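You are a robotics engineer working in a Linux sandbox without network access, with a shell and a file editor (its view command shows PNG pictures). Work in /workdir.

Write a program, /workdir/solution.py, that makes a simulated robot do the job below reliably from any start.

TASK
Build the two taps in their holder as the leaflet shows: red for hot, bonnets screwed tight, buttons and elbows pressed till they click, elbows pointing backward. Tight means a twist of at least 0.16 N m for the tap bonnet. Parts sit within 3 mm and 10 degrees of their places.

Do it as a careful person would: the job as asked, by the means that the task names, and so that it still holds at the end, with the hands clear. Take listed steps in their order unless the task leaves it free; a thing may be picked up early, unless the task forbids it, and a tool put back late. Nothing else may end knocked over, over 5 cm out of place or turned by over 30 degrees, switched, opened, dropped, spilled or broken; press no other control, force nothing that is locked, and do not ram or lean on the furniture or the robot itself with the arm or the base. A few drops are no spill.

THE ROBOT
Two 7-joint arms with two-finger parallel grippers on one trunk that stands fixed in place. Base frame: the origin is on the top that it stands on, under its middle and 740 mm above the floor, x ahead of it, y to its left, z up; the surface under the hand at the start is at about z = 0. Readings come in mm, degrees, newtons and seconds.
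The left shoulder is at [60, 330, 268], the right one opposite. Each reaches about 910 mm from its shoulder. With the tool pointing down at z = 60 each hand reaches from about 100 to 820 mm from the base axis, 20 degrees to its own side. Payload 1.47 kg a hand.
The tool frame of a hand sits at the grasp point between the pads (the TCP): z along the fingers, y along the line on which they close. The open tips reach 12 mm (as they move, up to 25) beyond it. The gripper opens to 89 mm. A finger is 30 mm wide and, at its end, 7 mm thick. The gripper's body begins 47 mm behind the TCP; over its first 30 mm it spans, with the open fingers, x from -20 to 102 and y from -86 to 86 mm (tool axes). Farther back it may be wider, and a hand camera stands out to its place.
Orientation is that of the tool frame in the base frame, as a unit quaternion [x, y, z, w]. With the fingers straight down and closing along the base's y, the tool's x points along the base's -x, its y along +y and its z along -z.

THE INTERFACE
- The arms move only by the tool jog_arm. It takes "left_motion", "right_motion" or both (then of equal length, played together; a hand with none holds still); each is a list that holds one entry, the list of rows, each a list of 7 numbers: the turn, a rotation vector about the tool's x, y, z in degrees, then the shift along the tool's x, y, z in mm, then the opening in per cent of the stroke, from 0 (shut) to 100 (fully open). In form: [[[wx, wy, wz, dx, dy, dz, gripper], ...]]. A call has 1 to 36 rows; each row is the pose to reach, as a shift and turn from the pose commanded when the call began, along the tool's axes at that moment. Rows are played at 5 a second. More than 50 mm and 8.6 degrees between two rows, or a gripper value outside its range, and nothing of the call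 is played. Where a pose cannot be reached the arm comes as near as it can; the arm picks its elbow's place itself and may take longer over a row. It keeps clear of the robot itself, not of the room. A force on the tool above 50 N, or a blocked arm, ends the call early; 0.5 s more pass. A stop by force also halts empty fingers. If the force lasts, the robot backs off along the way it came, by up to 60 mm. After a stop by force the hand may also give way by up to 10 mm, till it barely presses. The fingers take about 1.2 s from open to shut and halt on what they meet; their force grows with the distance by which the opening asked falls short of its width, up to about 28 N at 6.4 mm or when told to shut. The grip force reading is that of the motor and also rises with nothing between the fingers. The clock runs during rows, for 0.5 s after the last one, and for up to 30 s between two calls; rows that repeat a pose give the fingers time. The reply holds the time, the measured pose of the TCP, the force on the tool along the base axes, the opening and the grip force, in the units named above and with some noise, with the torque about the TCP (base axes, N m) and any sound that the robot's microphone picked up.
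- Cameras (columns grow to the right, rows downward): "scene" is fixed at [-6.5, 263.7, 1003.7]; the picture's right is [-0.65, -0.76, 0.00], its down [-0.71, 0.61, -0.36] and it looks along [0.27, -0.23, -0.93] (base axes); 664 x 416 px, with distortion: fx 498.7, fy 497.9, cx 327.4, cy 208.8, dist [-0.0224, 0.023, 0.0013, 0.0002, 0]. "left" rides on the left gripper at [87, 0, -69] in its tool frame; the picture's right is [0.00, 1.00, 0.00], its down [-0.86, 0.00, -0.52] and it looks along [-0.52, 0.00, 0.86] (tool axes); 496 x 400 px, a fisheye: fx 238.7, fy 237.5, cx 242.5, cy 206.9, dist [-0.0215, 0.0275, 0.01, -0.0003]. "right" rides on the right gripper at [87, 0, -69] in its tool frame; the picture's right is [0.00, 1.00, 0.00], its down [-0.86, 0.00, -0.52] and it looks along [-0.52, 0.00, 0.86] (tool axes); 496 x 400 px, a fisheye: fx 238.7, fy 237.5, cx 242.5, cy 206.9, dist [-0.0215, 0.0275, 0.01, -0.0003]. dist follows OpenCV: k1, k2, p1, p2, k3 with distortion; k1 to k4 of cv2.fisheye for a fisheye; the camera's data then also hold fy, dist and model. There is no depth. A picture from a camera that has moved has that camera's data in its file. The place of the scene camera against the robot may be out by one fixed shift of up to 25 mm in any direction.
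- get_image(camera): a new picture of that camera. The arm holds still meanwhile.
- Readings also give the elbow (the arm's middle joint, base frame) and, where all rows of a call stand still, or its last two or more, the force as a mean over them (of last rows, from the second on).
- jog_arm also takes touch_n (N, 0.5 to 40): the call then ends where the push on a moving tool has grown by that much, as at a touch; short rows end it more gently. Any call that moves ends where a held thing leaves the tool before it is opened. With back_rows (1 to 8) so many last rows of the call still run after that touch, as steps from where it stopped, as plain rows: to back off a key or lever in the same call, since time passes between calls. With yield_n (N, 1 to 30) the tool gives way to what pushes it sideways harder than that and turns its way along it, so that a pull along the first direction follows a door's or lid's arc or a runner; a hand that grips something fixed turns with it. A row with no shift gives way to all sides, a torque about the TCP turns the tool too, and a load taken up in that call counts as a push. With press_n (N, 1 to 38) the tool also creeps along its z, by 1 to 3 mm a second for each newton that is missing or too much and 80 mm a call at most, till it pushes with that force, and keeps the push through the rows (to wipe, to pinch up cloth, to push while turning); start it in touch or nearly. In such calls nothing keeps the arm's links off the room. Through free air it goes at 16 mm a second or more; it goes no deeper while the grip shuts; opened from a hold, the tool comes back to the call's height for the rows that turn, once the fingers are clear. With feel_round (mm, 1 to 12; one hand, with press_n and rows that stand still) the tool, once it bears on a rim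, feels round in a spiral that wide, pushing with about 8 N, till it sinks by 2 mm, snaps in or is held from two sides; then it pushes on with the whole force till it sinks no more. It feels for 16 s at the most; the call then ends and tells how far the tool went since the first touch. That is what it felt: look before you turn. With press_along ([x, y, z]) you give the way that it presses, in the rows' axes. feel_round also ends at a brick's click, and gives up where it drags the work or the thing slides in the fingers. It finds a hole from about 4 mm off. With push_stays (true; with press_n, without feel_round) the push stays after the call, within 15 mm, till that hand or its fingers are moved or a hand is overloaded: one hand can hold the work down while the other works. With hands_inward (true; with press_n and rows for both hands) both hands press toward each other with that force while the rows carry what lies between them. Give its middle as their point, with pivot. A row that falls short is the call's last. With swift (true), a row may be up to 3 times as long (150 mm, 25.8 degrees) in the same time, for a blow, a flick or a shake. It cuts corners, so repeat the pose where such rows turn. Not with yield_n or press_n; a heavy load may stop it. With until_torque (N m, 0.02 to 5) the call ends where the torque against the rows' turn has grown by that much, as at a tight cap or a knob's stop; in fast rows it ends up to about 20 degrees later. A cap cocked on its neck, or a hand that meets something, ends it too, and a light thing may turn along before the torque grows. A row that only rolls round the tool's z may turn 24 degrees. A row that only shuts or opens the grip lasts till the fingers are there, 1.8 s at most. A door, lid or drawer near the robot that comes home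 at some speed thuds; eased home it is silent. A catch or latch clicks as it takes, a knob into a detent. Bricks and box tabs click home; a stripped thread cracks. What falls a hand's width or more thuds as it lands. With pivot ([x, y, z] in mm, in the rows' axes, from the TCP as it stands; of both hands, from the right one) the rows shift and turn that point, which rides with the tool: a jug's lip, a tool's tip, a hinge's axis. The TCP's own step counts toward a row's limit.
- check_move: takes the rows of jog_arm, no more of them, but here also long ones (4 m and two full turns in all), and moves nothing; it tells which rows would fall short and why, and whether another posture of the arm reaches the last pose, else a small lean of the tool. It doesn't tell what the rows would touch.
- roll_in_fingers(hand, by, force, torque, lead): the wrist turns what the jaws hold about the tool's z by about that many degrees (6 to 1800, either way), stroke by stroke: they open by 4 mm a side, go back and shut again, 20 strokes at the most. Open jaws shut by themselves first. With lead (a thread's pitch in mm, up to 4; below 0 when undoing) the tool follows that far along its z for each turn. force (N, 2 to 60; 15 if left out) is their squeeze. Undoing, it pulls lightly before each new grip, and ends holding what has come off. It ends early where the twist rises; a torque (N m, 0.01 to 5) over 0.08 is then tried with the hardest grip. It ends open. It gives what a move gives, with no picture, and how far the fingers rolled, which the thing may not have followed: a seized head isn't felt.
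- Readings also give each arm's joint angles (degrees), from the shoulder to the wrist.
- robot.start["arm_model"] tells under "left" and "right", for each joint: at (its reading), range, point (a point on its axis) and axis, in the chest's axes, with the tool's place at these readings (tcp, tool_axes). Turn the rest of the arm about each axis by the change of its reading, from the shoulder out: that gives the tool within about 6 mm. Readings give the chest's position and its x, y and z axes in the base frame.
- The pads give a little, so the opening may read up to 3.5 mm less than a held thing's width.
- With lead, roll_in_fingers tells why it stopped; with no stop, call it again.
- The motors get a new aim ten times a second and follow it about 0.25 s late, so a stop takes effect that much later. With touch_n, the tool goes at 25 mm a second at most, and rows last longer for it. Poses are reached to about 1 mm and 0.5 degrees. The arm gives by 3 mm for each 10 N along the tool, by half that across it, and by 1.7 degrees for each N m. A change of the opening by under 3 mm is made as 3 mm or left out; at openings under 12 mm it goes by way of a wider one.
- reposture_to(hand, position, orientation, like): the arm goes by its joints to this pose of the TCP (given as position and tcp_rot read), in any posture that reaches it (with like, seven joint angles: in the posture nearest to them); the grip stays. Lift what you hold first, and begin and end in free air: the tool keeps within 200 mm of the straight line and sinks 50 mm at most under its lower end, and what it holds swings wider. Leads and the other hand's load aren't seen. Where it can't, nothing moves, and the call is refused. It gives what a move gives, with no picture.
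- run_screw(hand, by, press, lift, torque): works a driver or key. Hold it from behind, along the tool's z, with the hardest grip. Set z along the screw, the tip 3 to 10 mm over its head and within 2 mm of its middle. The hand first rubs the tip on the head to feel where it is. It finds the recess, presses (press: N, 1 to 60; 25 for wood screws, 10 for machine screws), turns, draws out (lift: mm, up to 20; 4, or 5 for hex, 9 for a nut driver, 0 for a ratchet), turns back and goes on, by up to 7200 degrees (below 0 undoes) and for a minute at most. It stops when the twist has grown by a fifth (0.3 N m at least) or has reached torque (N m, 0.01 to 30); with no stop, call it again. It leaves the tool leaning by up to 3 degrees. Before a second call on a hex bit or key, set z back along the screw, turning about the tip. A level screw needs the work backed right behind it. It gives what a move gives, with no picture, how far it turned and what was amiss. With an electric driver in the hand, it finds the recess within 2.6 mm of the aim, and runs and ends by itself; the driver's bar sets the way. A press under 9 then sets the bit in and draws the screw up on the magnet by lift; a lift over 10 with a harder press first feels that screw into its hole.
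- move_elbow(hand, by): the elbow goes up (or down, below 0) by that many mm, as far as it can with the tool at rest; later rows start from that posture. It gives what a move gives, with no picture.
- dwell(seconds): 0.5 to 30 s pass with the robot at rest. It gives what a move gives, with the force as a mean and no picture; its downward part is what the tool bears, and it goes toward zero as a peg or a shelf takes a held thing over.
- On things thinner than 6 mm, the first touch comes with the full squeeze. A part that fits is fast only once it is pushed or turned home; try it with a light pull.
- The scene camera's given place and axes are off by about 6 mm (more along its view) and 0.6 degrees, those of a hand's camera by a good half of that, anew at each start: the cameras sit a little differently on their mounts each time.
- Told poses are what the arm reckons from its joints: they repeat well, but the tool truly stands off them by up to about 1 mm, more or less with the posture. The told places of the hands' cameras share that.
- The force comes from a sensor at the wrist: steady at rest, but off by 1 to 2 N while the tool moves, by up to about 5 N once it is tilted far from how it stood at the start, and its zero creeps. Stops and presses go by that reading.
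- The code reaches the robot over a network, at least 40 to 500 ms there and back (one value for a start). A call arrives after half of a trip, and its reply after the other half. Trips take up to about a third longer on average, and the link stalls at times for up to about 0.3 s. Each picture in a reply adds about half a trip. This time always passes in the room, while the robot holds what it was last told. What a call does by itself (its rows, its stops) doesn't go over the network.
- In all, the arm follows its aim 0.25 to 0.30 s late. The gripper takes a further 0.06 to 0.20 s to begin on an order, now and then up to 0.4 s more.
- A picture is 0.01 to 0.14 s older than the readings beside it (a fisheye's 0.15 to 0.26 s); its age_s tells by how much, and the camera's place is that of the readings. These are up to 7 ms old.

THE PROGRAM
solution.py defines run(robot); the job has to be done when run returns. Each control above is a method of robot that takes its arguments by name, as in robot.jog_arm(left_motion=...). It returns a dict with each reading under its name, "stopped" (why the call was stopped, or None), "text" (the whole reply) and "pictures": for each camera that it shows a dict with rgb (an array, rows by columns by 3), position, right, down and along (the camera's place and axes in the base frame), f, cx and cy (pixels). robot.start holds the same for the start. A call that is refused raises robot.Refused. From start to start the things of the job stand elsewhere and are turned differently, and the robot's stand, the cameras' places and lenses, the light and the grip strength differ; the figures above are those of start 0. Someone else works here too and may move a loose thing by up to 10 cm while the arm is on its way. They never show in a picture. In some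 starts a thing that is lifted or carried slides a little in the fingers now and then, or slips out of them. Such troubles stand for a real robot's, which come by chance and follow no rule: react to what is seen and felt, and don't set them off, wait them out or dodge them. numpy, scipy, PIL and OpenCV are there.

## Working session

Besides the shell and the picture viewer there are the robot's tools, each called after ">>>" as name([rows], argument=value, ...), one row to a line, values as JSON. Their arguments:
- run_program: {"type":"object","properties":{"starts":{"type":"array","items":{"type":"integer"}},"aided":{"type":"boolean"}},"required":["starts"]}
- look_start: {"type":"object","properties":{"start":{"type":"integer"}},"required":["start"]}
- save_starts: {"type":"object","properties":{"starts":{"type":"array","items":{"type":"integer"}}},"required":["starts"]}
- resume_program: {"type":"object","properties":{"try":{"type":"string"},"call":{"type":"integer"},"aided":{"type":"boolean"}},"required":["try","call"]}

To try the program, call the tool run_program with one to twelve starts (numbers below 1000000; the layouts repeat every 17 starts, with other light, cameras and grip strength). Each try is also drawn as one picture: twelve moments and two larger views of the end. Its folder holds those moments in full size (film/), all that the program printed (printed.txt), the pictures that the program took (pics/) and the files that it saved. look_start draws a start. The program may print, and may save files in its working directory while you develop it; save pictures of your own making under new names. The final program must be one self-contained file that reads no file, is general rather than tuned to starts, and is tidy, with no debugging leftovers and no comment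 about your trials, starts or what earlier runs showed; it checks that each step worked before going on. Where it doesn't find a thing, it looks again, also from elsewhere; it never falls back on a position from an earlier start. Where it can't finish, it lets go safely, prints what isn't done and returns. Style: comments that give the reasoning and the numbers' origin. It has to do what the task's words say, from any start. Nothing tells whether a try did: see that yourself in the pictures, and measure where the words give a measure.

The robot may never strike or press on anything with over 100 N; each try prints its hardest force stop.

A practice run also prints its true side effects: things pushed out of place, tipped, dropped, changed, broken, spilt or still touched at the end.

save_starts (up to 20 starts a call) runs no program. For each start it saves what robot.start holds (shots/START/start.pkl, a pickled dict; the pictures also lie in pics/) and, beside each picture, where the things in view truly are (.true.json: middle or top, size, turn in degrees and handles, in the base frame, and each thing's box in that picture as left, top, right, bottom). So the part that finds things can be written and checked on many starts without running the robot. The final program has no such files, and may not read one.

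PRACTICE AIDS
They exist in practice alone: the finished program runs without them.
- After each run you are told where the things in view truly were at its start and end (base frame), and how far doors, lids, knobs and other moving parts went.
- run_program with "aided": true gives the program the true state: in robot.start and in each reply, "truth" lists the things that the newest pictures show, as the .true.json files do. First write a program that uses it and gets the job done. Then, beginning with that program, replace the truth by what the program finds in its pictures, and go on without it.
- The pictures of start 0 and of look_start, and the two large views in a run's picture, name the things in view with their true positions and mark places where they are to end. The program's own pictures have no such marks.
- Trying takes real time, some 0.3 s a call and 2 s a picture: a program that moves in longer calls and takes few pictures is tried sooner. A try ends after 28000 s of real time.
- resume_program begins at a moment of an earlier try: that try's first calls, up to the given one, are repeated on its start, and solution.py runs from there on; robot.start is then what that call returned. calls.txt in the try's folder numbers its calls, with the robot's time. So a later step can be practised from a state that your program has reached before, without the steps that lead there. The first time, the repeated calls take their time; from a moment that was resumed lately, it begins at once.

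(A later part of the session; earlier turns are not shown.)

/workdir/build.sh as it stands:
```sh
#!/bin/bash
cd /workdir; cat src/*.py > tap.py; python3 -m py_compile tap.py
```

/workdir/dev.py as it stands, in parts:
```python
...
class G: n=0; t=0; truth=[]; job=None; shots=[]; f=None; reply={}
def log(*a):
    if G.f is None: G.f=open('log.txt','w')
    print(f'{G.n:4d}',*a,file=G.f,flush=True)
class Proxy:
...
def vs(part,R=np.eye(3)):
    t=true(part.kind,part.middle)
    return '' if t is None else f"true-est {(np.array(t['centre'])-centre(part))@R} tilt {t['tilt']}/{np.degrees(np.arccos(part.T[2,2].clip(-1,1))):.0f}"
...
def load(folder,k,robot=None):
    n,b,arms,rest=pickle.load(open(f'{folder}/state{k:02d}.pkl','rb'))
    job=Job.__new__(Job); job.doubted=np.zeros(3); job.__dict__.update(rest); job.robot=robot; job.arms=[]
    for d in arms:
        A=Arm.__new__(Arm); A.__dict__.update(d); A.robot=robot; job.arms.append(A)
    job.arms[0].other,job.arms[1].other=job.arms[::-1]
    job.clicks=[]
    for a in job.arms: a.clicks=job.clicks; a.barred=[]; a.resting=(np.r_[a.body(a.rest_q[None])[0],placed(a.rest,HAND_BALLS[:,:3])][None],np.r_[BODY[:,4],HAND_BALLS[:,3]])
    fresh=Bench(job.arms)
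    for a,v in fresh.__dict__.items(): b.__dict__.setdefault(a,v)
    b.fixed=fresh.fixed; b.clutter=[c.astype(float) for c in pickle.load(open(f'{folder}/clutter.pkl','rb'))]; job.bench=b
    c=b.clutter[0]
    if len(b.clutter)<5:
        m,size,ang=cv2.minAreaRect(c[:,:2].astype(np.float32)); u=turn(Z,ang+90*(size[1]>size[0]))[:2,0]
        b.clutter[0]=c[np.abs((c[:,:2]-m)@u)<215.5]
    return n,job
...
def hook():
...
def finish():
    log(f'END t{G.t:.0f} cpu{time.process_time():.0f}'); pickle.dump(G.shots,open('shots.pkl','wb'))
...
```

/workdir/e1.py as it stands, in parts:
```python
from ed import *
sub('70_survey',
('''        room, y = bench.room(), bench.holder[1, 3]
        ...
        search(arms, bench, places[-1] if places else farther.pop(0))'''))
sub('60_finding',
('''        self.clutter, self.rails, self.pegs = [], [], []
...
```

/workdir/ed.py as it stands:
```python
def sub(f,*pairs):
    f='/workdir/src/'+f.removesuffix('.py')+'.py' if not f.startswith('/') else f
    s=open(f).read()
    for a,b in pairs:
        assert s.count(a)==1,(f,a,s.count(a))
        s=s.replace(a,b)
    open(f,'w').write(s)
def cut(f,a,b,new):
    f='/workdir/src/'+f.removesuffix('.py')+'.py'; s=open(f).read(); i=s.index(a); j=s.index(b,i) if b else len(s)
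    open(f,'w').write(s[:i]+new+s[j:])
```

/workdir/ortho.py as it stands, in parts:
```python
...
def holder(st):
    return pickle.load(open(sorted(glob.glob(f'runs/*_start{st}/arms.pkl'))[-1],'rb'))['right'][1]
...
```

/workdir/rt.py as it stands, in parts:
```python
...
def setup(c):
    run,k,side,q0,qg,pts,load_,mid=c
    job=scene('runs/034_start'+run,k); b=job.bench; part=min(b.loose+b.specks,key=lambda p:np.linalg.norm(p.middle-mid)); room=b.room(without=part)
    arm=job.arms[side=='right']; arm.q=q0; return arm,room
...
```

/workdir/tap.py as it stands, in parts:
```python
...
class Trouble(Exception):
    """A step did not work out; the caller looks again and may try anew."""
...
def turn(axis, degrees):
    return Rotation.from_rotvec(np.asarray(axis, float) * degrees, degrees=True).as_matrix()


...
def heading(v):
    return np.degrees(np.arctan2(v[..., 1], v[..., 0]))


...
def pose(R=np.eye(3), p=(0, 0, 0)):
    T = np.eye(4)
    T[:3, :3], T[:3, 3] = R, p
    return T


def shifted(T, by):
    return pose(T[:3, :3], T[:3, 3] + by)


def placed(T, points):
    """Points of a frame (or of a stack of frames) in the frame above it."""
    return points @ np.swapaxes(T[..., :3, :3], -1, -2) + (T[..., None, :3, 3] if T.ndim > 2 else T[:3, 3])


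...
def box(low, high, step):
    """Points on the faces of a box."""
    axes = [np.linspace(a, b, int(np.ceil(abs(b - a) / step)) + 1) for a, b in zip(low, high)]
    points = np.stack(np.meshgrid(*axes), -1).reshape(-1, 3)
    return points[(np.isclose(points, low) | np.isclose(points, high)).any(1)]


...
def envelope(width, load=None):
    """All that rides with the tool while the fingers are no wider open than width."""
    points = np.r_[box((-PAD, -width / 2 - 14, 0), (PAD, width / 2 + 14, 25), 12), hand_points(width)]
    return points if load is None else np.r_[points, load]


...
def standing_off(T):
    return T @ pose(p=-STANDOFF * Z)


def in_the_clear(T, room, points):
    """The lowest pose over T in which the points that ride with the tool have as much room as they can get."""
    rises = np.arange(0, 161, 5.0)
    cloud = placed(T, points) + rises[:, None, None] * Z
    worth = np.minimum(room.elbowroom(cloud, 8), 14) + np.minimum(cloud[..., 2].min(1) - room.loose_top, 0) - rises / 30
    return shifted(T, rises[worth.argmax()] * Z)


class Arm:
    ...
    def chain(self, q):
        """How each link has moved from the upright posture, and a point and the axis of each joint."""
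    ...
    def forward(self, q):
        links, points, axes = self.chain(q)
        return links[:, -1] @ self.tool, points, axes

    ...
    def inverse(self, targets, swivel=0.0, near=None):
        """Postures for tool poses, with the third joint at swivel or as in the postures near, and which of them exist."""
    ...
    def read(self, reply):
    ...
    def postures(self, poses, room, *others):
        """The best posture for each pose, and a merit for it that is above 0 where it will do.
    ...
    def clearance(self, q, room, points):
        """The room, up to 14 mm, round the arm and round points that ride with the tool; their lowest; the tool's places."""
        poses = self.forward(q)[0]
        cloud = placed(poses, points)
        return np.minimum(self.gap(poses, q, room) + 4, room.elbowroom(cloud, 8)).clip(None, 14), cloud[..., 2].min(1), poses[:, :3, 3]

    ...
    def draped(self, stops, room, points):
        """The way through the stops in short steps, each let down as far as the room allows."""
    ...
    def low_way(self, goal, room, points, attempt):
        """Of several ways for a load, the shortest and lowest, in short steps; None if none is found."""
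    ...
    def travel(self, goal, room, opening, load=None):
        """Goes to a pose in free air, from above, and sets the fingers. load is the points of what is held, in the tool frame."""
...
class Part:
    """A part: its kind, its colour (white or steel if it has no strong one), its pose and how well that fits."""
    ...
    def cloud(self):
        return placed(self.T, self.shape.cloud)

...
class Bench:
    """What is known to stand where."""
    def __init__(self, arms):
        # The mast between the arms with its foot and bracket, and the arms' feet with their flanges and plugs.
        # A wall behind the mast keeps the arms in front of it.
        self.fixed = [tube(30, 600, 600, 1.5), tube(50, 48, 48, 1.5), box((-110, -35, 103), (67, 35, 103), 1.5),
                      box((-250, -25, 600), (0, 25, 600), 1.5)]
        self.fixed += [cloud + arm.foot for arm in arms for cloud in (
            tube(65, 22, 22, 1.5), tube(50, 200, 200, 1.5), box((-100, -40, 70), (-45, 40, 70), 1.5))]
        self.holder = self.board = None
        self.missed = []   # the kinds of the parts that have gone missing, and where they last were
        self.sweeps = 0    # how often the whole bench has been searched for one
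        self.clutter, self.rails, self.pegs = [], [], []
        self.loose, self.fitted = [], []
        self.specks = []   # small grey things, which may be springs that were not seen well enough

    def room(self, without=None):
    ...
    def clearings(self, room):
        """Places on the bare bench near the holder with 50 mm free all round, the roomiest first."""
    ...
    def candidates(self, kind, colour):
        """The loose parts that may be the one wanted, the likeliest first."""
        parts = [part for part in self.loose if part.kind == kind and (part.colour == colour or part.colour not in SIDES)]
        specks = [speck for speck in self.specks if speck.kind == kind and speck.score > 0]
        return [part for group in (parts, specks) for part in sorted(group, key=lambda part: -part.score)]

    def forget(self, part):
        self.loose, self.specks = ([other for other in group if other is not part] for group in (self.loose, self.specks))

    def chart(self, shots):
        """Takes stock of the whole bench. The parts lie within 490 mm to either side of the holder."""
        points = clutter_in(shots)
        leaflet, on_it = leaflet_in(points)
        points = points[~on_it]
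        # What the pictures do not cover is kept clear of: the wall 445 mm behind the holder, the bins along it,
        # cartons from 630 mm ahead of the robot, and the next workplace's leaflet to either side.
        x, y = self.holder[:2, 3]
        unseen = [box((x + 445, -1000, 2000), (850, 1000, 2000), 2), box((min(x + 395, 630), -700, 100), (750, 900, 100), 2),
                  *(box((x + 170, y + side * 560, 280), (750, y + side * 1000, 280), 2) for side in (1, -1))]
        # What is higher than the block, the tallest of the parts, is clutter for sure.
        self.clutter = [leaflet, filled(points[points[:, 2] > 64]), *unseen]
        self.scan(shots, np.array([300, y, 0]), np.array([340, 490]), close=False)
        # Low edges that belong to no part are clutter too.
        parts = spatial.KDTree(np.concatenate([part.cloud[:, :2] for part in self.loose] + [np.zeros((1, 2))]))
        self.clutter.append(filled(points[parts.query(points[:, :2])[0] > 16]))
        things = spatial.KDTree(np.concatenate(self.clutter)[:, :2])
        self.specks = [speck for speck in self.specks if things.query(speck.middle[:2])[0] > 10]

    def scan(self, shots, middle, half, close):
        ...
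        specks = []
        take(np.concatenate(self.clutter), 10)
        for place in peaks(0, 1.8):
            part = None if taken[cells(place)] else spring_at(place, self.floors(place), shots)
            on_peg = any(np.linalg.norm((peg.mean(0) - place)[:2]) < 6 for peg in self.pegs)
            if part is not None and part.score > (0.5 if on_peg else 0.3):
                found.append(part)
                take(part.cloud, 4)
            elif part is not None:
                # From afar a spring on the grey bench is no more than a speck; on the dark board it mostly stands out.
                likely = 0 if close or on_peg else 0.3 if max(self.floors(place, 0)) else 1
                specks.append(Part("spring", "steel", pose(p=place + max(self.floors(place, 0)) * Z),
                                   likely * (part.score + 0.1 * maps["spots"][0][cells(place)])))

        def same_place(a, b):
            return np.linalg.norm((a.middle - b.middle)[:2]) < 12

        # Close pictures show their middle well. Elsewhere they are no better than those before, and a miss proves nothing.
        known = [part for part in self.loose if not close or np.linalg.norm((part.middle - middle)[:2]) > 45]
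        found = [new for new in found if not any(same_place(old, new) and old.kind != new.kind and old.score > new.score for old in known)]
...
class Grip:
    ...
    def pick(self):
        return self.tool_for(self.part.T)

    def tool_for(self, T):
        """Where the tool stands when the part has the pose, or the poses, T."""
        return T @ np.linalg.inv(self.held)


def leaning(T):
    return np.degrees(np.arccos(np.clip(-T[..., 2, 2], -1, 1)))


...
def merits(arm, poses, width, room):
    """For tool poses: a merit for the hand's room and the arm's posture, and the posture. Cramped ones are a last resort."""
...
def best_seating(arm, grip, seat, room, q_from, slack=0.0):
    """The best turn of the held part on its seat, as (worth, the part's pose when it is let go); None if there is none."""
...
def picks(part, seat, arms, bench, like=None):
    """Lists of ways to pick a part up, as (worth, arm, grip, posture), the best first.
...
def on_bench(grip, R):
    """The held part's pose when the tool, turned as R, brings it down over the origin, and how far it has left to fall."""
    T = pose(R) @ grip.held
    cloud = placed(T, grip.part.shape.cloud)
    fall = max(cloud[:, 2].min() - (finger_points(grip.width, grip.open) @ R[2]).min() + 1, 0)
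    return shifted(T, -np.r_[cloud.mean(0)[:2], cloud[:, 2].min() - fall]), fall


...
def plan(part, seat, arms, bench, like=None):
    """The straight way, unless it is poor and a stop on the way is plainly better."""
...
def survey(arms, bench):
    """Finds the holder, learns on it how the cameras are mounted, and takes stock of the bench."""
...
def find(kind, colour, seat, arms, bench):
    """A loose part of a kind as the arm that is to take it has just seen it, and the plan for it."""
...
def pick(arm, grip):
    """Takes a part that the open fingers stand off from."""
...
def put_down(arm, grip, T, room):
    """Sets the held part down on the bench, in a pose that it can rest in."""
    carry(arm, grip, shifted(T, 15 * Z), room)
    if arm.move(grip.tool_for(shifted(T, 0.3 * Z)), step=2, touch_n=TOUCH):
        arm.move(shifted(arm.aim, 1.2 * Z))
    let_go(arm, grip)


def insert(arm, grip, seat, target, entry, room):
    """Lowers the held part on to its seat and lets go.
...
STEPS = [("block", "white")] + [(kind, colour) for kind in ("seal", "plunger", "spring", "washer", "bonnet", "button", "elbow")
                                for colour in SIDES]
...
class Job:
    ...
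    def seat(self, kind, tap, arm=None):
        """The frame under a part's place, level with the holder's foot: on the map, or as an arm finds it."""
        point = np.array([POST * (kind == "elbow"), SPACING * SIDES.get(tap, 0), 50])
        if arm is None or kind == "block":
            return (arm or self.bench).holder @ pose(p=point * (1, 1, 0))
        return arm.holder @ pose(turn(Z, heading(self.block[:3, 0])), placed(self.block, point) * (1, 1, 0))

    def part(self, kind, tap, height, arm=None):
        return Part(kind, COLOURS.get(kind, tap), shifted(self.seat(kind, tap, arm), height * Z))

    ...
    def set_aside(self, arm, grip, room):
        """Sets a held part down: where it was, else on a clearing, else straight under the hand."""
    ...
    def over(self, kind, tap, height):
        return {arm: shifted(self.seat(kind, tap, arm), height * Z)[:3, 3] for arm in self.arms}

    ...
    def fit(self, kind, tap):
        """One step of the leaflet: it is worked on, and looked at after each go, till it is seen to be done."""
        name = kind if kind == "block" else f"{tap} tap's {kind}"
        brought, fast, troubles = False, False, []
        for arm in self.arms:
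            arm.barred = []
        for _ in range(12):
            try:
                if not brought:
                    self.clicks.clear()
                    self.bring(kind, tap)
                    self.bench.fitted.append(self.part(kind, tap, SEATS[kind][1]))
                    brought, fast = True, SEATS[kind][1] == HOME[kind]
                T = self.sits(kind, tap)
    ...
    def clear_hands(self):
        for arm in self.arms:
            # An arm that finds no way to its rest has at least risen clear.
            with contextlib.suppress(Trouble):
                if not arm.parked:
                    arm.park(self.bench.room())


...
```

View /workdir/v/a.png

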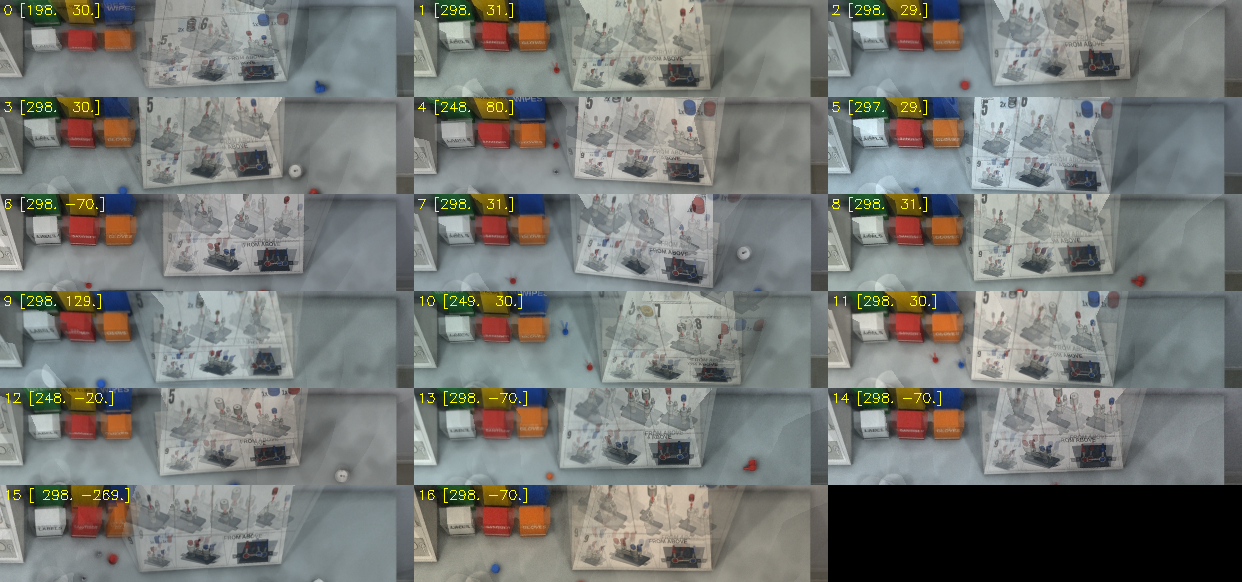

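```bash
cd /workdir && cat > e2.py <<'EOF'
from ed import *
sub('60_finding',
('''        # What the pictures do not cover is kept clear of: the wall 445 mm behind the holder, the bins along it,
        # cartons from 630 mm ahead of the robot, and the next workplace's leaflet to either side.
''','''        # What the pictures do not cover is kept clear of: the wall 445 mm behind the holder, the bins along it left
        # of the leaflet, cartons there from 630 mm ahead of the robot, and the next workplace's leaflet to either side.
'''),
('box((min(x + 395, 630), -700, 100), (750, 900, 100), 2)','box((min(x + 395, 630), y + 225, 100), (750, 900, 100), 2)'))
EOF
python3 e2.py && ./build.sh && python3 - <<'EOF'
s=open('/workdir/dev.py').read()
s=s.replace("    c=b.clutter[0]\n","    if len(b.clutter)==7: b.clutter[3]=b.clutter[3][b.clutter[3][:,1]>b.holder[1,3]+225]\n    c=b.clutter[0]\n")
open('/workdir/dev.py','w').write(s)
EOF
cat routes.py rt.py | head -60
```

```text
# heights of loaded routes, offline
from mc import *
def route(job,part,seat):
    b=job.bench; P=plan(part,seat,job.arms,b)
    if P.arm is None or P.stop is not None: return None
    arm,g=P.arm,P.grip; room=b.room(without=part)
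    load_=placed(g.held,part.shape.cloud[::7]); pts=envelope(g.width,load_)
    q=merits(arm,g.pick[None],g.open,room)[1][0]
    start=in_the_clear(g.pick,room,pts); arm.q=arm.inverse(start[None],near=q[None])[0][0]
    goal=g.tool_for(shifted(best_seating(arm,g,seat,room,arm.q,1.5)[1],25*Z))
    qg,m=arm.postures(goal[None],room); over=in_the_clear(goal,room,pts); qg=arm.inverse(over[None],qg[0,2])[0]
    stops=arm.way(qg[0],room,pts,room.loose_top,0)
    if stops is None: return 'no way'
    r=arm.draped(stops,room,pts); T=arm.forward(r)[0]
    return arm,stops,r,T,placed(T,load_)[...,2].min(1),room,pts
if __name__=='__main__':
    for run,k in [(a.split(':')[0],int(a.split(':')[1])) for a in sys.argv[1:]]:
        job=scene('runs/034_start'+run,k); kind,col=STEPS[k]; part=job.bench.candidates(kind,col)[0]
        r=route(job,part,job.seat(kind,col))
        if r is None or r=='no way': print(run,k,r); continue
        print(run,k,r[0].side,'stops',len(r[1]),'n',len(r[2]),'load z',r[4][::2].round().astype(int))
        if len(sys.argv)==2: print(np.c_[r[3][:,:3,3],r[2]][::3].round().astype(int)); print(np.array(r[1]).round())
from routes import *
cases=pickle.load(open('v/ra.pkl','rb'))+pickle.load(open('v/rb.pkl','rb'))
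def setup(c):
    run,k,side,q0,qg,pts,load_,mid=c
    job=scene('runs/034_start'+run,k); b=job.bench; part=min(b.loose+b.specks,key=lambda p:np.linalg.norm(p.middle-mid)); room=b.room(without=part)
    arm=job.arms[side=='right']; arm.q=q0; return arm,room
if __name__=='__main__':
    hs=[]
    for i,c in enumerate(cases):
        if len(sys.argv)>1 and str(i) not in sys.argv[1:]: continue
        run,k,side,q0,qg,pts,load_,mid=c; arm,room=setup(c); t=time.time()
        r=arm.low_way(qg,room,pts,0) if hasattr(arm,'low_way') else (lambda s:s and arm.draped(s,room,pts))(arm.way(qg,room,pts,room.loose_top,0))
        if r is None: print(i,run,k,'none'); continue
        z=placed(arm.forward(r)[0],load_)[...,2].min(1); hs.append(z.max())
        if z.max()>170 or len(sys.argv)>1: print(i,run,k,side,mid[:2].round(),'n',len(r),'max',round(z.max()),'mean',round(z.mean()),f'{time.time()-t:.1f}s')
    print(len(hs),np.percentile(hs,(50,75,90,95,100)))
```

```bash
cd /workdir && cat > t336.py <<'EOF'
from routes import *
n,job=load('runs/040_start336',13); b=job.bench; part=b.candidates('elbow','red')[0]; seat=job.seat('elbow','red')
P=plan(part,seat,job.arms,b); arm,g=P.arm,P.grip; room=b.room(without=part)
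print(arm.side,P.worth,P.stop,lean(g.pick),g.pick[:3,3],heading(g.pick[:3,1])-90)
load_=placed(g.held,part.shape.cloud[::7]); pts=envelope(g.width,load_)
q=merits(arm,g.pick[None],g.open,room)[1][0]
start=in_the_clear(g.pick,room,pts); arm.q=arm.inverse(start[None],near=q[None])[0][0]
goal=g.tool_for(shifted(best_seating(arm,g,seat,room,arm.q,1.5)[1],25*Z))
qg,m=arm.postures(goal[None],room); over=in_the_clear(goal,room,pts); qg=arm.inverse(over[None],qg[0,2])[0]
print(arm.q,qg,goal[:3,3],lean(goal),heading(goal[:3,1])-90)
qs=np.linspace(arm.q,qg[0],14); print(np.c_[arm.forward(qs)[0][:,:3,3],arm.clearance(qs,room,pts)[0]].round().astype(int).tolist())
r=arm.low_way(qg[0],room,pts,0); T=arm.forward(r)[0]
print(T[::2,:3,3].round().astype(int).tolist())
part2=Part('elbow','red',shifted(part.T,np.array([92,-28,0.])),1); b.forget(part); b.loose.append(part2)
P=plan(part2,seat,job.arms,b); print(P.arm and P.arm.side,P.worth,P.stop is None)
EOF
python3 t336.py
```

```text
right 6.398615792821058 None 50 [ 530.4 -443.5   31.1] -180.0
[-49.1  26.8  25.  154.6 -17.5 -45.1 -13.4] [[50.8 33.5  0.  90.2 -6.6 95.8 -8.5]] [358.4 -10.3  90.3] -40 -118.99270453946257
[[530, -443, 71, 14], [550, -409, 46, 14], [564, -372, 25, 0], [571, -335, 8, 0], [573, -298, -3, 0], [569, -260, -10, 0], [559, -223, -12, 0], [545, -187, -8, 0], [525, -152, 1, 0], [501, -118, 15, 0], [472, -87, 35, 0], [438, -58, 59, 8], [400, -32, 87, 14], [358, -10, 120, 14]]
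[[530, -443, 71], [545, -446, 71], [556, -450, 74], [565, -453, 71], [570, -456, 97], [573, -458, 132], [572, -459, 155], [567, -459, 166], [557, -456, 165], [561, -433, 129], [563, -410, 109], [564, -387, 133], [563, -364, 157], [562, -341, 161], [559, -319, 165], [555, -296, 164], [550, -275, 158], [544, -253, 152], [537, -232, 146], [529, -212, 141], [520, -192, 130], [511, -173, 120], [501, -152, 115], [489, -133, 111], [475, -113, 98], [461, -95, 86], [445, -77, 69], [427, -61, 68], [409, -45, 68], [389, -30, 98], [369, -17, 104]]
right 6.316810315400314 True
```

```bash
cd /workdir && cat > rt2.py <<'EOF'
from rt import *
def beeline(self,goal,room,points,pull=0):
    q=np.linspace(self.q,goal,9)
    poses=self.forward(q)[0]
    poses[:,:3,3]=np.linspace(poses[0,:3,3],poses[-1,:3,3],9)
    poses=np.array([in_the_clear(T,room,points) for T in poses[1:-1]])
    st,ex=self.inverse(poses,near=q[1:-1])
    if not ex.all(): return None
    return list(st)+[goal]
def ok(self,stops,room,points):
    route=np.concatenate([np.linspace(a,b,6) for a,b in zip([self.q]+stops,stops)])
    c,low,path=self.clearance(route,room,points)
    ends=self.clearance(np.array([self.q,stops[-1]]),room,points)[0]
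    return c.min(),ends,np.abs(np.diff([self.q]+stops,axis=0)).max()
def stats(arm,r,load_):
    T=arm.forward(r)[0]; z=placed(T,load_)[...,2].min(1); L=np.linalg.norm(np.diff(T[:,:2,3],axis=0),axis=1).sum()
    return round(z.max()),round(z.mean()),round(L),len(r)
rows=[]
a,b=map(int,sys.argv[1].split(':'))
for i,c in list(enumerate(cases))[a::b]:
    run,k,side,q0,qg,pts,load_,mid=c; arm,room=setup(c)
    r=arm.low_way(qg,room,pts,0); s=beeline(arm,qg,room,pts)
    if r is None: continue
    A=stats(arm,r,load_)
    if s is None: print(i,A,'none'); continue
    m,ends,jump=ok(arm,s,room,pts); B=stats(arm,arm.draped(s,room,pts),load_)
    print(i,A,B,round(m),ends.round(),round(jump),flush=True)
EOF
export OMP_NUM_THREADS=1; (timeout 550 python3 rt2.py 0:4 > v/m1.txt 2>&1 &) ; timeout 550 python3 rt2.py 2:4 > v/m2.txt 2>&1; sleep 10; cat v/m1.txt v/m2.txt | cut -c1-90 | paste - - | column -t -s$'\t'
```

```text
bash: column: command not found
```

```bash
cd /workdir && cat v/m1.txt v/m2.txt | tr -d '(),[].' | cut -c1-60 | paste - - | head -60
```

```text
0 222 127 385 45 70 68 375 36 0 14 14 23	4 108 49 338 30 108 58 309 33 8 14 14 7
8 109 72 117 15 109 76 111 19 8 14 14 6	12 101 50 351 32 101 49 299 33 14 14 14 17
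16 78 62 266 24 78 61 263 25 14 14 14 8	20 104 58 324 30 108 68 307 34 14 14 14 7
24 114 67 467 40 114 70 436 41 14 14 14 12	28 76 61 302 27 78 61 288 33 14 14 14 6
32 107 61 174 19 106 62 171 18 3 14 14 4	36 114 68 133 16 114 72 128 18 14 14 14 4
40 71 68 315 29 70 68 306 33 14 14 14 16	44 108 61 164 17 106 63 161 18 8 14 14 5
48 114 69 197 19 114 66 188 25 8 14 14 6	52 86 68 109 11 86 66 108 17 14 14 14 2
56 108 59 214 21 108 57 206 25 5 14 14 4	60 109 73 272 26 109 75 263 26 8 14 14 8
64 281 157 593 80 128 75 356 38 -424 14 14 22	68 75 61 380 33 75 60 365 33 5 14 14 8
72 108 56 232 23 106 56 226 25 8 14 14 5	76 114 63 162 17 114 63 157 17 5 14 14 2
80 71 68 125 13 70 70 125 17 14 14 14 8	84 79 65 201 20 78 63 200 25 14 14 14 4
88 109 66 245 24 107 76 240 27 8 14 14 9	92 114 60 445 39 115 68 401 41 1 14 14 13
96 86 62 329 29 86 62 315 33 14 14 14 8	100 108 69 141 15 108 67 141 17 5 14 14 6
104 106 61 289 28 108 73 280 27 0 14  0 7	108 86 61 163 30 86 59 161 33 8 14 14 18
112 78 61 467 41 106 67 427 43 0 14 14 12	116 105 57 325 30 108 68 307 34 14 14 14 8
120 114 70 309 29 114 65 291 33 14 14 14 7	124 79 61 331 30 76 60 326 33 8 14 14 11
128 105 62 258 25 107 73 249 27 5 14 14 5	132 114 68 220 22 114 83 187 24 8 14 14 9
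136 86 69 77 8 86 69 77 9 8 14 14 2	140 108 53 298 27 108 50 287 33 8 14 14 7
144 109 61 152 16 109 60 146 17 1 14 14 3	148 106 50 469 45 106 57 457 41 14 14 14 19
152 115 69 410 36 115 69 375 33 14 14 14 12	156 115 63 501 48 109 55 469 42 8 14 14 20
160 108 56 327 30 104 53 315 33 0 14  0 8	2 86 66 144 14 86 65 143 17 14 14 14 3
6 105 56 227 22 106 56 227 25 8 14 14 10	10 120 60 407 36 120 80 358 33 14 14 14 16
14 86 64 186 17 86 63 184 17 14 14 14 4	18 108 52 255 24 108 53 251 26 14 14 14 16
22 109 51 320 29 109 53 317 33 8 14 14 14	26 71 68 162 16 70 70 161 17 14 14 14 9
30 109 57 215 20 109 56 212 25 8 14 14 8	34 109 64 257 24 109 75 251 26 14 14 14 7
38 87 55 348 42 87 56 345 47 8 14 14 26	42 77 64 211 20 78 62 204 25 14 14 14 4
46 109 74 154 22 109 88 149 20 1 14 14 7	50 116 95 350 44 122 91 194 46 3 14 14 37
54 78 66 89 10 78 66 87 10 8 14 14 2	58 107 61 175 19 106 61 172 18 3 14 14 4
62 114 68 105 14 114 73 102 17 8 14 14 4	66 86 68 148 14 86 67 147 17 14 14 14 3
70 108 66 89 13 108 65 84 15 14 14 14 5	74 107 53 523 47 106 57 477 48 0 14  0 14
78 87 55 352 33 117 74 306 34 0 14 14 25	82 86 68 138 13 86 68 137 17 14 14 14 2
86 109 56 375 33 109 64 354 34 2 14 14 9	90 109 55 273 25 109 54 262 25 14 14 14 5
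94 107 51 231 25 107 51 231 25 14 14 14 15	98 75 64 139 13 78 64 137 17 14 14 14 4
102 108 61 173 18 106 62 171 18 3 14 14 4	106 114 67 154 16 114 68 152 17 5 14 14 4
110 86 63 239 22 86 62 234 25 14 14 14 5	114 110 61 493 43 110 67 458 41 14 14 14 12
118 107 51 416 38 104 49 400 41 0 14  0 10	122 87 63 275 25 87 62 271 25 14 14 14 5
126 109 59 165 18 109 60 161 18 5 14 14 4	130 110 50 376 33 110 52 342 33 8 14 14 12
134 77 54 242 36 77 53 212 41 14 14 14 22	138 75 65 191 17 78 64 189 18 14 14 14 3
142 107 62 174 19 106 62 172 18 3 14 14 3	146 114 69 115 14 114 73 111 17 14 14 14 4
150 71 68 452 39 71 70 405 41 14 14 14 18	154 77 66 143 14 78 65 142 17 14 14 14 3
158 108 58 320 31 108 68 307 34 14 14 14 15	162 102 64 360 36 124 83 280 39 2 14 14 22
```

```bash
cd /workdir && cat >> dev.py <<'EOF'
def resume_any(robot,folder,k,last=15):
    """Resumes in the middle of step k, with the state from its beginning and the arms as they now stand."""
    hook(); robot=Proxy(robot); G.n,job=load('/workdir/runs/'+folder,k,robot)
    for a in job.arms:
        a.read(dict(robot.start,stopped=None)); a.aim=a.pose; a.opening=a.width if a.width>3 else 0.0
        a.parked=np.linalg.norm(a.pose[:3,3]-a.rest[:3,3])<10
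    log([(a.side,a.parked,a.width) for a in job.arms])
    try:
        for step in STEPS[k:last]: job.fit(*step)
        print('done')
    except Trouble as e: print('Stopped',e)
    except Exception: log(traceback.format_exc()); print('CRASH',traceback.format_exc()[-150:])
    try: job.clear_hands()
    finally: finish()
EOF
cat > solution.py <<'EOF'
import sys
sys.path.insert(0,'/workdir')
import dev
def run(robot): dev.resume_any(robot,'040_start318',2,3)
EOF
```

```text
(no output)
```

>>> resume_program(try="runs/039_start318", call=400)

```text
start 318: the program ran to its end; ended at 1187 s after 238 calls; force stops 0; side effects: none; picture: runs/041_start318/film.png
truly, at the start (base frame, mm): tap block middle [324.0, -265.0, 28.0], turned -71.0 degrees; valve seal middle [362.0, 226.0, 12.0], turned -66.0 degrees; red plunger middle [164.0, 186.0, 23.0], turned -175.0 degrees; spring middle [372.0, 377.0, 7.0], turned -176.0 degrees; brass washer middle [325.0, 235.0, 16.0], turned -90.0 degrees; valve seal middle [183.0, 368.0, 6.0], turned 149.0 degrees; blue plunger middle [238.0, 363.0, 23.0], turned -78.0 degrees; spring middle [374.0, -125.0, 7.0], turned 74.0 degrees; brass washer middle [325.0, 175.0, 16.0], turned -90.0 degrees; tap bonnet middle [361.0, 41.0, 12.0], turned 127.0 degrees; red push button middle [126.0, 25.0, 7.0], turned -54.0 degrees; red hose elbow middle [330.0, -50.0, 11.0], turned 42.0 degrees; tap bonnet middle [454.0, -405.0, 12.0], turned -129.0 degrees; blue push button middle [34.0, 134.0, 7.0], turned 129.0 degrees; blue hose elbow middle [411.0, -84.0, 8.0], turned -159.0 degrees; tap leaflet middle [566.0, -62.0, 133.0], turned -85.0 degrees
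truly, at the end (base frame, mm): tap block middle [270.0, -20.0, 38.0], turned -90.0 degrees; valve seal middle [248.0, 22.0, 44.0], turned -117.0 degrees; red plunger middle [164.0, 186.0, 23.0], turned -175.0 degrees; spring middle [372.0, 377.0, 7.0], turned -176.0 degrees; brass washer middle [325.0, 235.0, 16.0], turned -90.0 degrees; valve seal middle [248.0, -62.0, 44.0], turned -101.0 degrees; blue plunger middle [238.0, 363.0, 23.0], turned -78.0 degrees; spring middle [374.0, -125.0, 7.0], turned 74.0 degrees; brass washer middle [325.0, 175.0, 16.0], turned -90.0 degrees; tap bonnet middle [361.0, 41.0, 12.0], turned 127.0 degrees; red push button middle [126.0, 25.0, 7.0], turned -54.0 degrees; red hose elbow middle [330.0, -50.0, 11.0], turned 42.0 degrees; tap bonnet middle [454.0, -405.0, 12.0], turned -129.0 degrees; blue push button middle [34.0, 134.0, 7.0], turned 129.0 degrees; blue hose elbow middle [411.0, -84.0, 8.0], turned -159.0 degrees; filter housing middle [313.0, 442.0, 58.0], turned -90.0 degrees
done
```

```bash
cd /workdir && cut -c1-190 runs/041_start318/log.txt && sed -i "s/'040_start318',2,3/'040_start336',13/" solution.py && cat solution.py
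```

```text
 270 [('left', np.False_, 0.0), ('right', np.True_, 0.0)]
 270 ==== 2 seal blue t0 cpu1
 274 REFUSED reposture_to it found no way there; nothing moved
 274    repost failed left [ -8. -40.   1. 170.   1.  51. 127.] [-40. -64.  50. 175.  48.  68. 119.]
 276 REFUSED reposture_to it found no way there; nothing moved
 276    repost failed left [-22. -64.  26. 173.  26.  71. 123.] [-40. -64.  50. 175.  48.  68. 119.]
 278 REFUSED reposture_to it found no way there; nothing moved
 278    repost failed left [-27. -63.  30. 163.  29.  78. 122.] [-40. -64.  50. 175.  48.  68. 119.]
 278 TROUBLE in travel the left arm finds no way to [263. 333.  97.]
 288  inspect left seal [184.5 369.7   6. ] GONE
 307  search [184.5 369.7   6. ] [('button', array([127.,  25.,   7.])), ('elbow', array([334., -47.,  10.])), ('button', array([ 36., 135.,   7.])), ('elbow', array([416., -82.,  10.])), ('
 429  search None [('spring', array([566., 449.,   5.])), ('seal', array([ 370., -229.,    9.])), ('washer', array([326., 176.,  15.])), ('washer', array([326., 236.,  15.])), ('button', arr
 442  inspect right seal [ 369.6 -228.8    9. ] score 0.60 moved [-0.5  0.  -0.1] 
 450  picked right lean 0 w 5.0 width 16.5 grip at [-0.3  0.  24.7]
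 454  let go at [ 113.9 -285.7    9.5] F [-0.5  0.4  0.3] w 16.5
 457  put down [ 361.7 -305.7    9. ]
 473  inspect right seal [ 360. -300.    9.] score 0.61 moved [ 0.7 -0.  -0.3] 
 481  picked right lean -10 w 1.4 width 16.7 grip at [-14.8   0.   25. ]
 490  in hand False w 16.7 lean 80 
 492  let go at [ -0.7 -42.2  60.7] F [-0.3  0.2  0.2] w 16.7
 507  look seal block [-0.4  0.1  9.8] [-0.1 -0.1  0. ] part [ -0.2 -42.1  38. ] rot [ 0.   0.  -0.1] score 1.00  stem 
 508 END t1186 cpu201
import sys
sys.path.insert(0,'/workdir')
import dev
def run(robot): dev.resume_any(robot,'040_start336',13)
```

>>> resume_program(try="runs/040_start336", call=930)

```text
start 336: the program ran to its end; ended at 1854 s after 283 calls; force stops 0; side effects: none; picture: runs/042_start336/film.png
truly, at the start (base frame, mm): tap block middle [118.0, -195.0, 28.0], turned 20.0 degrees; valve seal middle [172.0, -27.0, 6.0], turned 17.0 degrees; red plunger middle [94.0, 225.0, 23.0], turned -4.0 degrees; spring middle [303.0, 134.0, 13.0], turned -153.0 degrees; brass washer middle [375.0, 185.0, 16.0], turned -90.0 degrees; valve seal middle [497.0, 159.0, 6.0], turned 80.0 degrees; blue plunger middle [423.0, -59.0, 23.0], turned 129.0 degrees; spring middle [149.0, 25.0, 7.0], turned -122.0 degrees; brass washer middle [375.0, 125.0, 16.0], turned -90.0 degrees; tap bonnet middle [413.0, -181.0, 12.0], turned 78.0 degrees; red push button middle [199.0, 205.0, 7.0], turned 101.0 degrees; red hose elbow middle [531.0, -435.0, 8.0], turned 93.0 degrees; tap bonnet middle [217.0, -434.0, 12.0], turned 43.0 degrees; blue push button middle [365.0, 63.0, 7.0], turned 119.0 degrees; blue hose elbow middle [447.0, -301.0, 8.0], turned 179.0 degrees; tap leaflet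 middle [621.0, -80.0, 133.0], turned -89.0 degrees
truly, at the end (base frame, mm): tap block middle [320.0, -70.0, 38.0], turned -90.0 degrees; valve seal middle [298.0, -29.0, 44.0], turned 3.0 degrees; spring middle [298.0, -30.0, 62.0], turned -169.0 degrees; brass washer middle [297.0, -113.0, 72.0], turned -125.0 degrees; valve seal middle [297.0, -113.0, 44.0], turned 83.0 degrees; blue plunger middle [298.0, -113.0, 73.0], turned 130.0 degrees; spring middle [298.0, -113.0, 62.0], turned -112.0 degrees; brass washer middle [298.0, -29.0, 72.0], turned -122.0 degrees; tap bonnet middle [298.0, -28.0, 68.0], turned 105.0 degrees; red push button middle [298.0, -29.0, 95.0], turned 101.0 degrees; red hose elbow middle [356.0, -29.0, 64.0], turned -90.0 degrees; tap bonnet middle [298.0, -112.0, 68.0], turned 119.0 degrees; blue push button middle [298.0, -113.0, 95.0], turned 105.0 degrees; blue hose elbow middle [356.0, -113.0, 64.0], turned -92.0 degrees; white cartridge middle [258.0, 482.0, 35.0], turned -90.0 degrees; filter housing middle [268.0, 392.0, 58.0], turned -90.0 degrees
done
```

```bash
cd /workdir && grep -v "look \|   \*" runs/042_start336/log.txt | cut -c1-150 | head -14; for s in 318 335; do grep -A7 "==== 5 " runs/040_start$s/log.txt | cut -c1-150; done; grep -h "found" runs/040_start*/log.txt | grep -v "TROUBLE\|REFUSED" | cut -c1-230; grep -h GONE runs/040_start*/log.txt | cut -c1-100
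```

```text
 900 [('left', np.True_, 0.0), ('right', np.False_, 0.0)]
 900 ==== 13 elbow red t0 cpu1
 916  inspect right elbow [ 530.2 -440.7   10.1] GONE
 934  search [ 530.2 -440.7   10.1] [('elbow', array([ 622., -468.,   10.])), ('elbow', array([ 452., -302.,   10.]))]
 948  inspect right elbow [ 622.3 -467.9   10.1] score 0.71 moved [ 0.5 -0.9 -0.4] 
 956  picked right lean 30 w 4.4 width 20.4 grip at [-4.8  0.  22.7]
 966  let go at [ -22.  -225.8   10.7] F [0.2 0.5 0.8] w 20.4
 969  put down [ 275.9 -296.4   10.8]
 985  inspect right elbow [ 280.  -310.2   10.1] score 0.73 moved [ 0.1  0.7 -0.5] 
 994  picked right lean 40 w 3.8 width 20.8 grip at [-9.8  0.  21.8]
1006  in hand False w 20.8 lean -50 
1008  let go at [49.6 42.5 51.4] F [0.1 0.8 1.1] w 20.8
1036  turned elbow 57
1063  press [True] [0.2 0.5 0.6]
 474 ==== 5 spring red t833 cpu60
 491  inspect left spring [372.8 378.8   6.5] score 0.50 moved [-0.5 -0.2  0. ] 
 501  picked left lean -30 w 3.8 width 12.7 grip at [13.6  0.  22.8]
 514  in hand False w 12.7 lean -30 
 516  let go at [ 0.3 41.5 62.4] F [-0.3  0.7  1.2] w 12.7
 533  look spring block [ 0.6 -0.1 10.1] [-0.  -0.4  0.1] part [ 0.  41.5 55. ] rot [0.  0.  0.1] score 1.00  stem [ 0.2 42.1 95.4]
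 533 ==== 6 spring blue t939 cpu63
 549  inspect right spring [ 372.8 -124.8    6.5] score 0.57 moved [ 0.6 -0.6  0. ] 
 548 ==== 5 spring red t916 cpu198
 564  inspect right spring [ 373.2 -126.4    6.5] score 0.58 moved [0.6 0.6 0. ] 
 572  picked right lean 0 w 4.7 width 12.5 grip at [-0.8  0.  21.7]
 582  in hand False w 12.5 lean 0 
 584  let go at [-0.2 41.7 63. ] F [ 0.8 -0.2  0.4] w 12.5
 601  look spring block [-0.2 -0.4  9.8] [ 0.1 -0.2  0.2] part [-0.5 41.7 55. ] rot [0. 0. 0.] score 1.00  stem [-0.6 41.  95.1]
 601 ==== 6 spring blue t986 cpu201
 620  inspect left spring [371.2 375.6   6.5] score 0.52 moved [0.1 1.8 0. ] 
 169 found ['blocw', 'bonnw', 'bonnw', 'buttb', 'buttr', 'elbob', 'elbor', 'plunb', 'plunr', 'sealo', 'sealo', 'spris', 'spris', 'spris', 'washb', 'washb'] []
 167 found ['blocw', 'bonnw', 'bonnw', 'buttb', 'buttr', 'elbob', 'elbor', 'plunb', 'plunr', 'sealo', 'sealo', 'spris', 'spris', 'washb', 'washb'] []
 167 found ['blocw', 'bonnw', 'bonnw', 'buttb', 'buttr', 'elbob', 'elbor', 'plunb', 'plunr', 'sealo', 'sealo', 'washb', 'washb'] [0.58, 0.63]
 166 found ['blocw', 'bonnw', 'bonnw', 'buttb', 'buttr', 'elbob', 'elbor', 'plunb', 'plunr', 'sealo', 'sealo', 'spris', 'spris', 'washb', 'washb'] []
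 159 found ['blocw', 'bonnw', 'bonnw', 'buttb', 'buttr', 'elbob', 'elbor', 'plunb', 'plunr', 'sealo', 'sealo', 'washb', 'washb'] [0.58, 0.38, 0.32]
 166 found ['blocw', 'bonnw', 'bonnw', 'buttb', 'buttr', 'elbob', 'elbor', 'plunb', 'plunr', 'sealo', 'sealo', 'spris', 'washb', 'washb'] [0.45]
 166 found ['blocw', 'bonnw', 'bonnw', 'buttb', 'buttr', 'elbob', 'elbor', 'plunb', 'plunr', 'sealo', 'sealo', 'spris', 'washb', 'washb'] [0.64]
 169 found ['blocw', 'bonnw', 'bonnw', 'buttb', 'buttr', 'elbob', 'elbor', 'plunb', 'plunr', 'sealo', 'sealo', 'spris', 'spris', 'washb', 'washb'] []
 167 found ['blocw', 'bonnw', 'bonnw', 'buttb', 'buttr', 'elbob', 'elbor', 'plunb', 'plunr', 'sealo', 'sealo', 'spris', 'spris', 'washb', 'washb'] [0.32, 0.34, 0.28, 0.27, 0.28]
 167 found ['blocw', 'bonnw', 'bonnw', 'buttb', 'buttr', 'elbob', 'elbor', 'plunb', 'plunr', 'sealo', 'sealo', 'spris', 'washb', 'washb'] [0.59]
 153 found ['blocw', 'bonnw', 'bonnw', 'buttb', 'buttr', 'elbob', 'elbor', 'plunb', 'plunr', 'sealo', 'sealo', 'washb', 'washb'] [0.35, 0.5, 0.37, 0.26]
 167 found ['blocw', 'bonnw', 'bonnw', 'buttb', 'buttr', 'elbob', 'elbor', 'plunb', 'plunr', 'sealo', 'sealo', 'washb', 'washb'] [0.51, 0.34]
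 702  inspect right bonnet [ 452.8 -404.8   11.7] GONE
 938  inspect left button [165.9  21.4   6.3] GONE
```

```bash
cd /workdir && cat > e3.py <<'EOF'
from ed import *
sub('60_finding',
('''        self.clutter, self.rails, self.pegs = [], [], []
''','''        self.tried = []    # the places from which the part that is now wanted was to be taken
        self.clutter, self.rails, self.pegs = [], [], []
'''),
('''        """The loose parts that may be the one wanted, the likeliest first."""
''','''        """The loose parts that may be the one wanted, the likeliest first; one that was tried in vain may be a false sighting."""
'''),
('''        return [part for group in (parts, specks) for part in sorted(group, key=lambda part: -part.score)]
''','''        return sorted(parts + specks, key=lambda part: (
            sum(np.linalg.norm(part.middle - place) < 8 for place in self.tried), part in specks, -part.score))
'''))
sub('70_survey',
('''            if part is not None:
                if best.arm is None:
''','''            if part is not None:
                bench.tried.append(part.middle)
                if best.arm is None:
'''))
sub('80_job',
('''        brought, fast, troubles = False, False, []
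''','''        brought, fast, troubles = False, False, []
        self.bench.tried = []
'''))
EOF
python3 e3.py && ./build.sh && cat > stage.py <<'EOF'
"""Test only: the robot itself puts parts in awkward places and poses, then the job's own code has to get them back."""
import dev
from dev import *
class Done(BaseException): pass
def stage(job,kind,colour,want,places=None,stale=False):
    b=job.bench; part,_=find(kind,colour,job.seat(kind,colour),job.arms,b); room=b.room(without=part); ch=[]
    for worth,arm,g,_ in itertools.chain(*picks(part,None,job.arms,b)):
        for swing in (0,90,-90):
            R=g.pick[:3,:3]@turn(Y,swing); T,fall=on_bench(g,R)
            if leaning(R)<62 and fall<16 and want(T): ch.append((worth-fall/5,arm,g,T))
    ch=[c for a in job.arms for c in sorted([c for c in ch if c[1] is a],key=lambda c:-c[0])[:20]]; best=(-np.inf,)
    for place in places or b.clearings(room)[:3]:
        for yaw in range(0,360,45):
            S=pose(turn(Z,yaw),place); P=S@np.array([g.tool_for(T) for _,_,g,T in ch])
            m={a:merits(a,P,40,room)[0] for a in job.arms}
            best=max([best]+[(w+m[a][k],a,g,S@T) for k,(w,a,g,T) in enumerate(ch)],key=lambda c:c[0])
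    if not np.isfinite(best[0]): raise Trouble('cannot stage')
    _,arm,g,T=best
    arm.travel(standing_off(g.pick),b.room(),g.open); pick(arm,g); b.forget(part); put_down(arm,g,T,b.room())
    b.loose.append(part if stale else Part(kind,part.colour,T,1.0)); log('STAGED',kind,T[:3,3],round(T[2,2],1))
def recover(job,kind,colour):
    def fake(arm,g,seat,target,entry,room):
        log('RECOVERED',kind,'from',g.part.middle,vs(g.part)); job.set_aside(arm,g,room); raise Done
    real=tap.insert; tap.insert=fake
    try: job.fit(kind,colour)
    except Done: print('recovered',kind)
    except Trouble as e: print('FAILED',kind,e)
    finally: tap.insert=real
def run(robot):
    hook(); job=Job(Proxy(robot))
    try:
        survey(job.arms,job.bench); job.fit('block','white'); b=job.bench; x,y=b.holder[:2,3]
        block=robot.start['truth']; block=block.get('things',block) if isinstance(block,dict) else block
        key=tuple(np.round([t for t in block if 'block' in t['name']][0]['centre'][:2]).astype(int))
        plans={(324,-265):(('elbow','blue',(-35,-416)),('button','red')),(194,-370):(('bonnet','red',(-20,-160)),('button','blue')),
               (342,-110):(('button','red',(-25,170)),('bonnet','red')),(284,-207):(('plunger','blue',(-25,430)),('elbow','red')),
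               (274,-363):(('washer','red',(-65,130)),('button','blue')),(195,-229):(('spring','red',(-50,470)),('elbow','blue'))}
        (kind,colour,place),(kind2,colour2)=plans[min(plans,key=lambda k:np.hypot(k[0]-key[0],k[1]-key[1]))]
        try:
            if kind in('bonnet','washer','spring'):
                # the twin is hidden from the program, so that it has to look for this one
                first=b.candidates(kind,colour)[0].middle; old=Bench.candidates
                twin=[p.middle for p in b.candidates(kind,colour)[1:2]]
                Bench.candidates=lambda s,k,c:[p for p in old(s,k,c) if all(np.linalg.norm(p.middle-t)>15 for t in twin)]
            stage(job,kind,colour,lambda T:abs(T[2,2])<.3 if kind=='elbow' else T[2,2]>.9,[np.r_[place,0.]],True)
            recover(job,kind,colour)
        except Trouble as e: print('staging',kind,e)
        try:
            if kind2!='elbow': stage(job,kind2,colour2,lambda T:abs(T[2,2])<.3)
            stage(job,kind2,colour2,lambda T:T[2,2]<-.9)
            job.bench.loose[-1].score=5
            recover(job,kind2,colour2)
        except Trouble as e: print('staging',kind2,e)
        job.clear_hands()
    except Exception: log(traceback.format_exc()); print('CRASH',traceback.format_exc()[-250:])
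    finish()
EOF
printf "import sys\nsys.path.insert(0,'/workdir')\nfrom stage import run\n" > solution.py; python3 -c "import solution"
```

```text
(no output)
```

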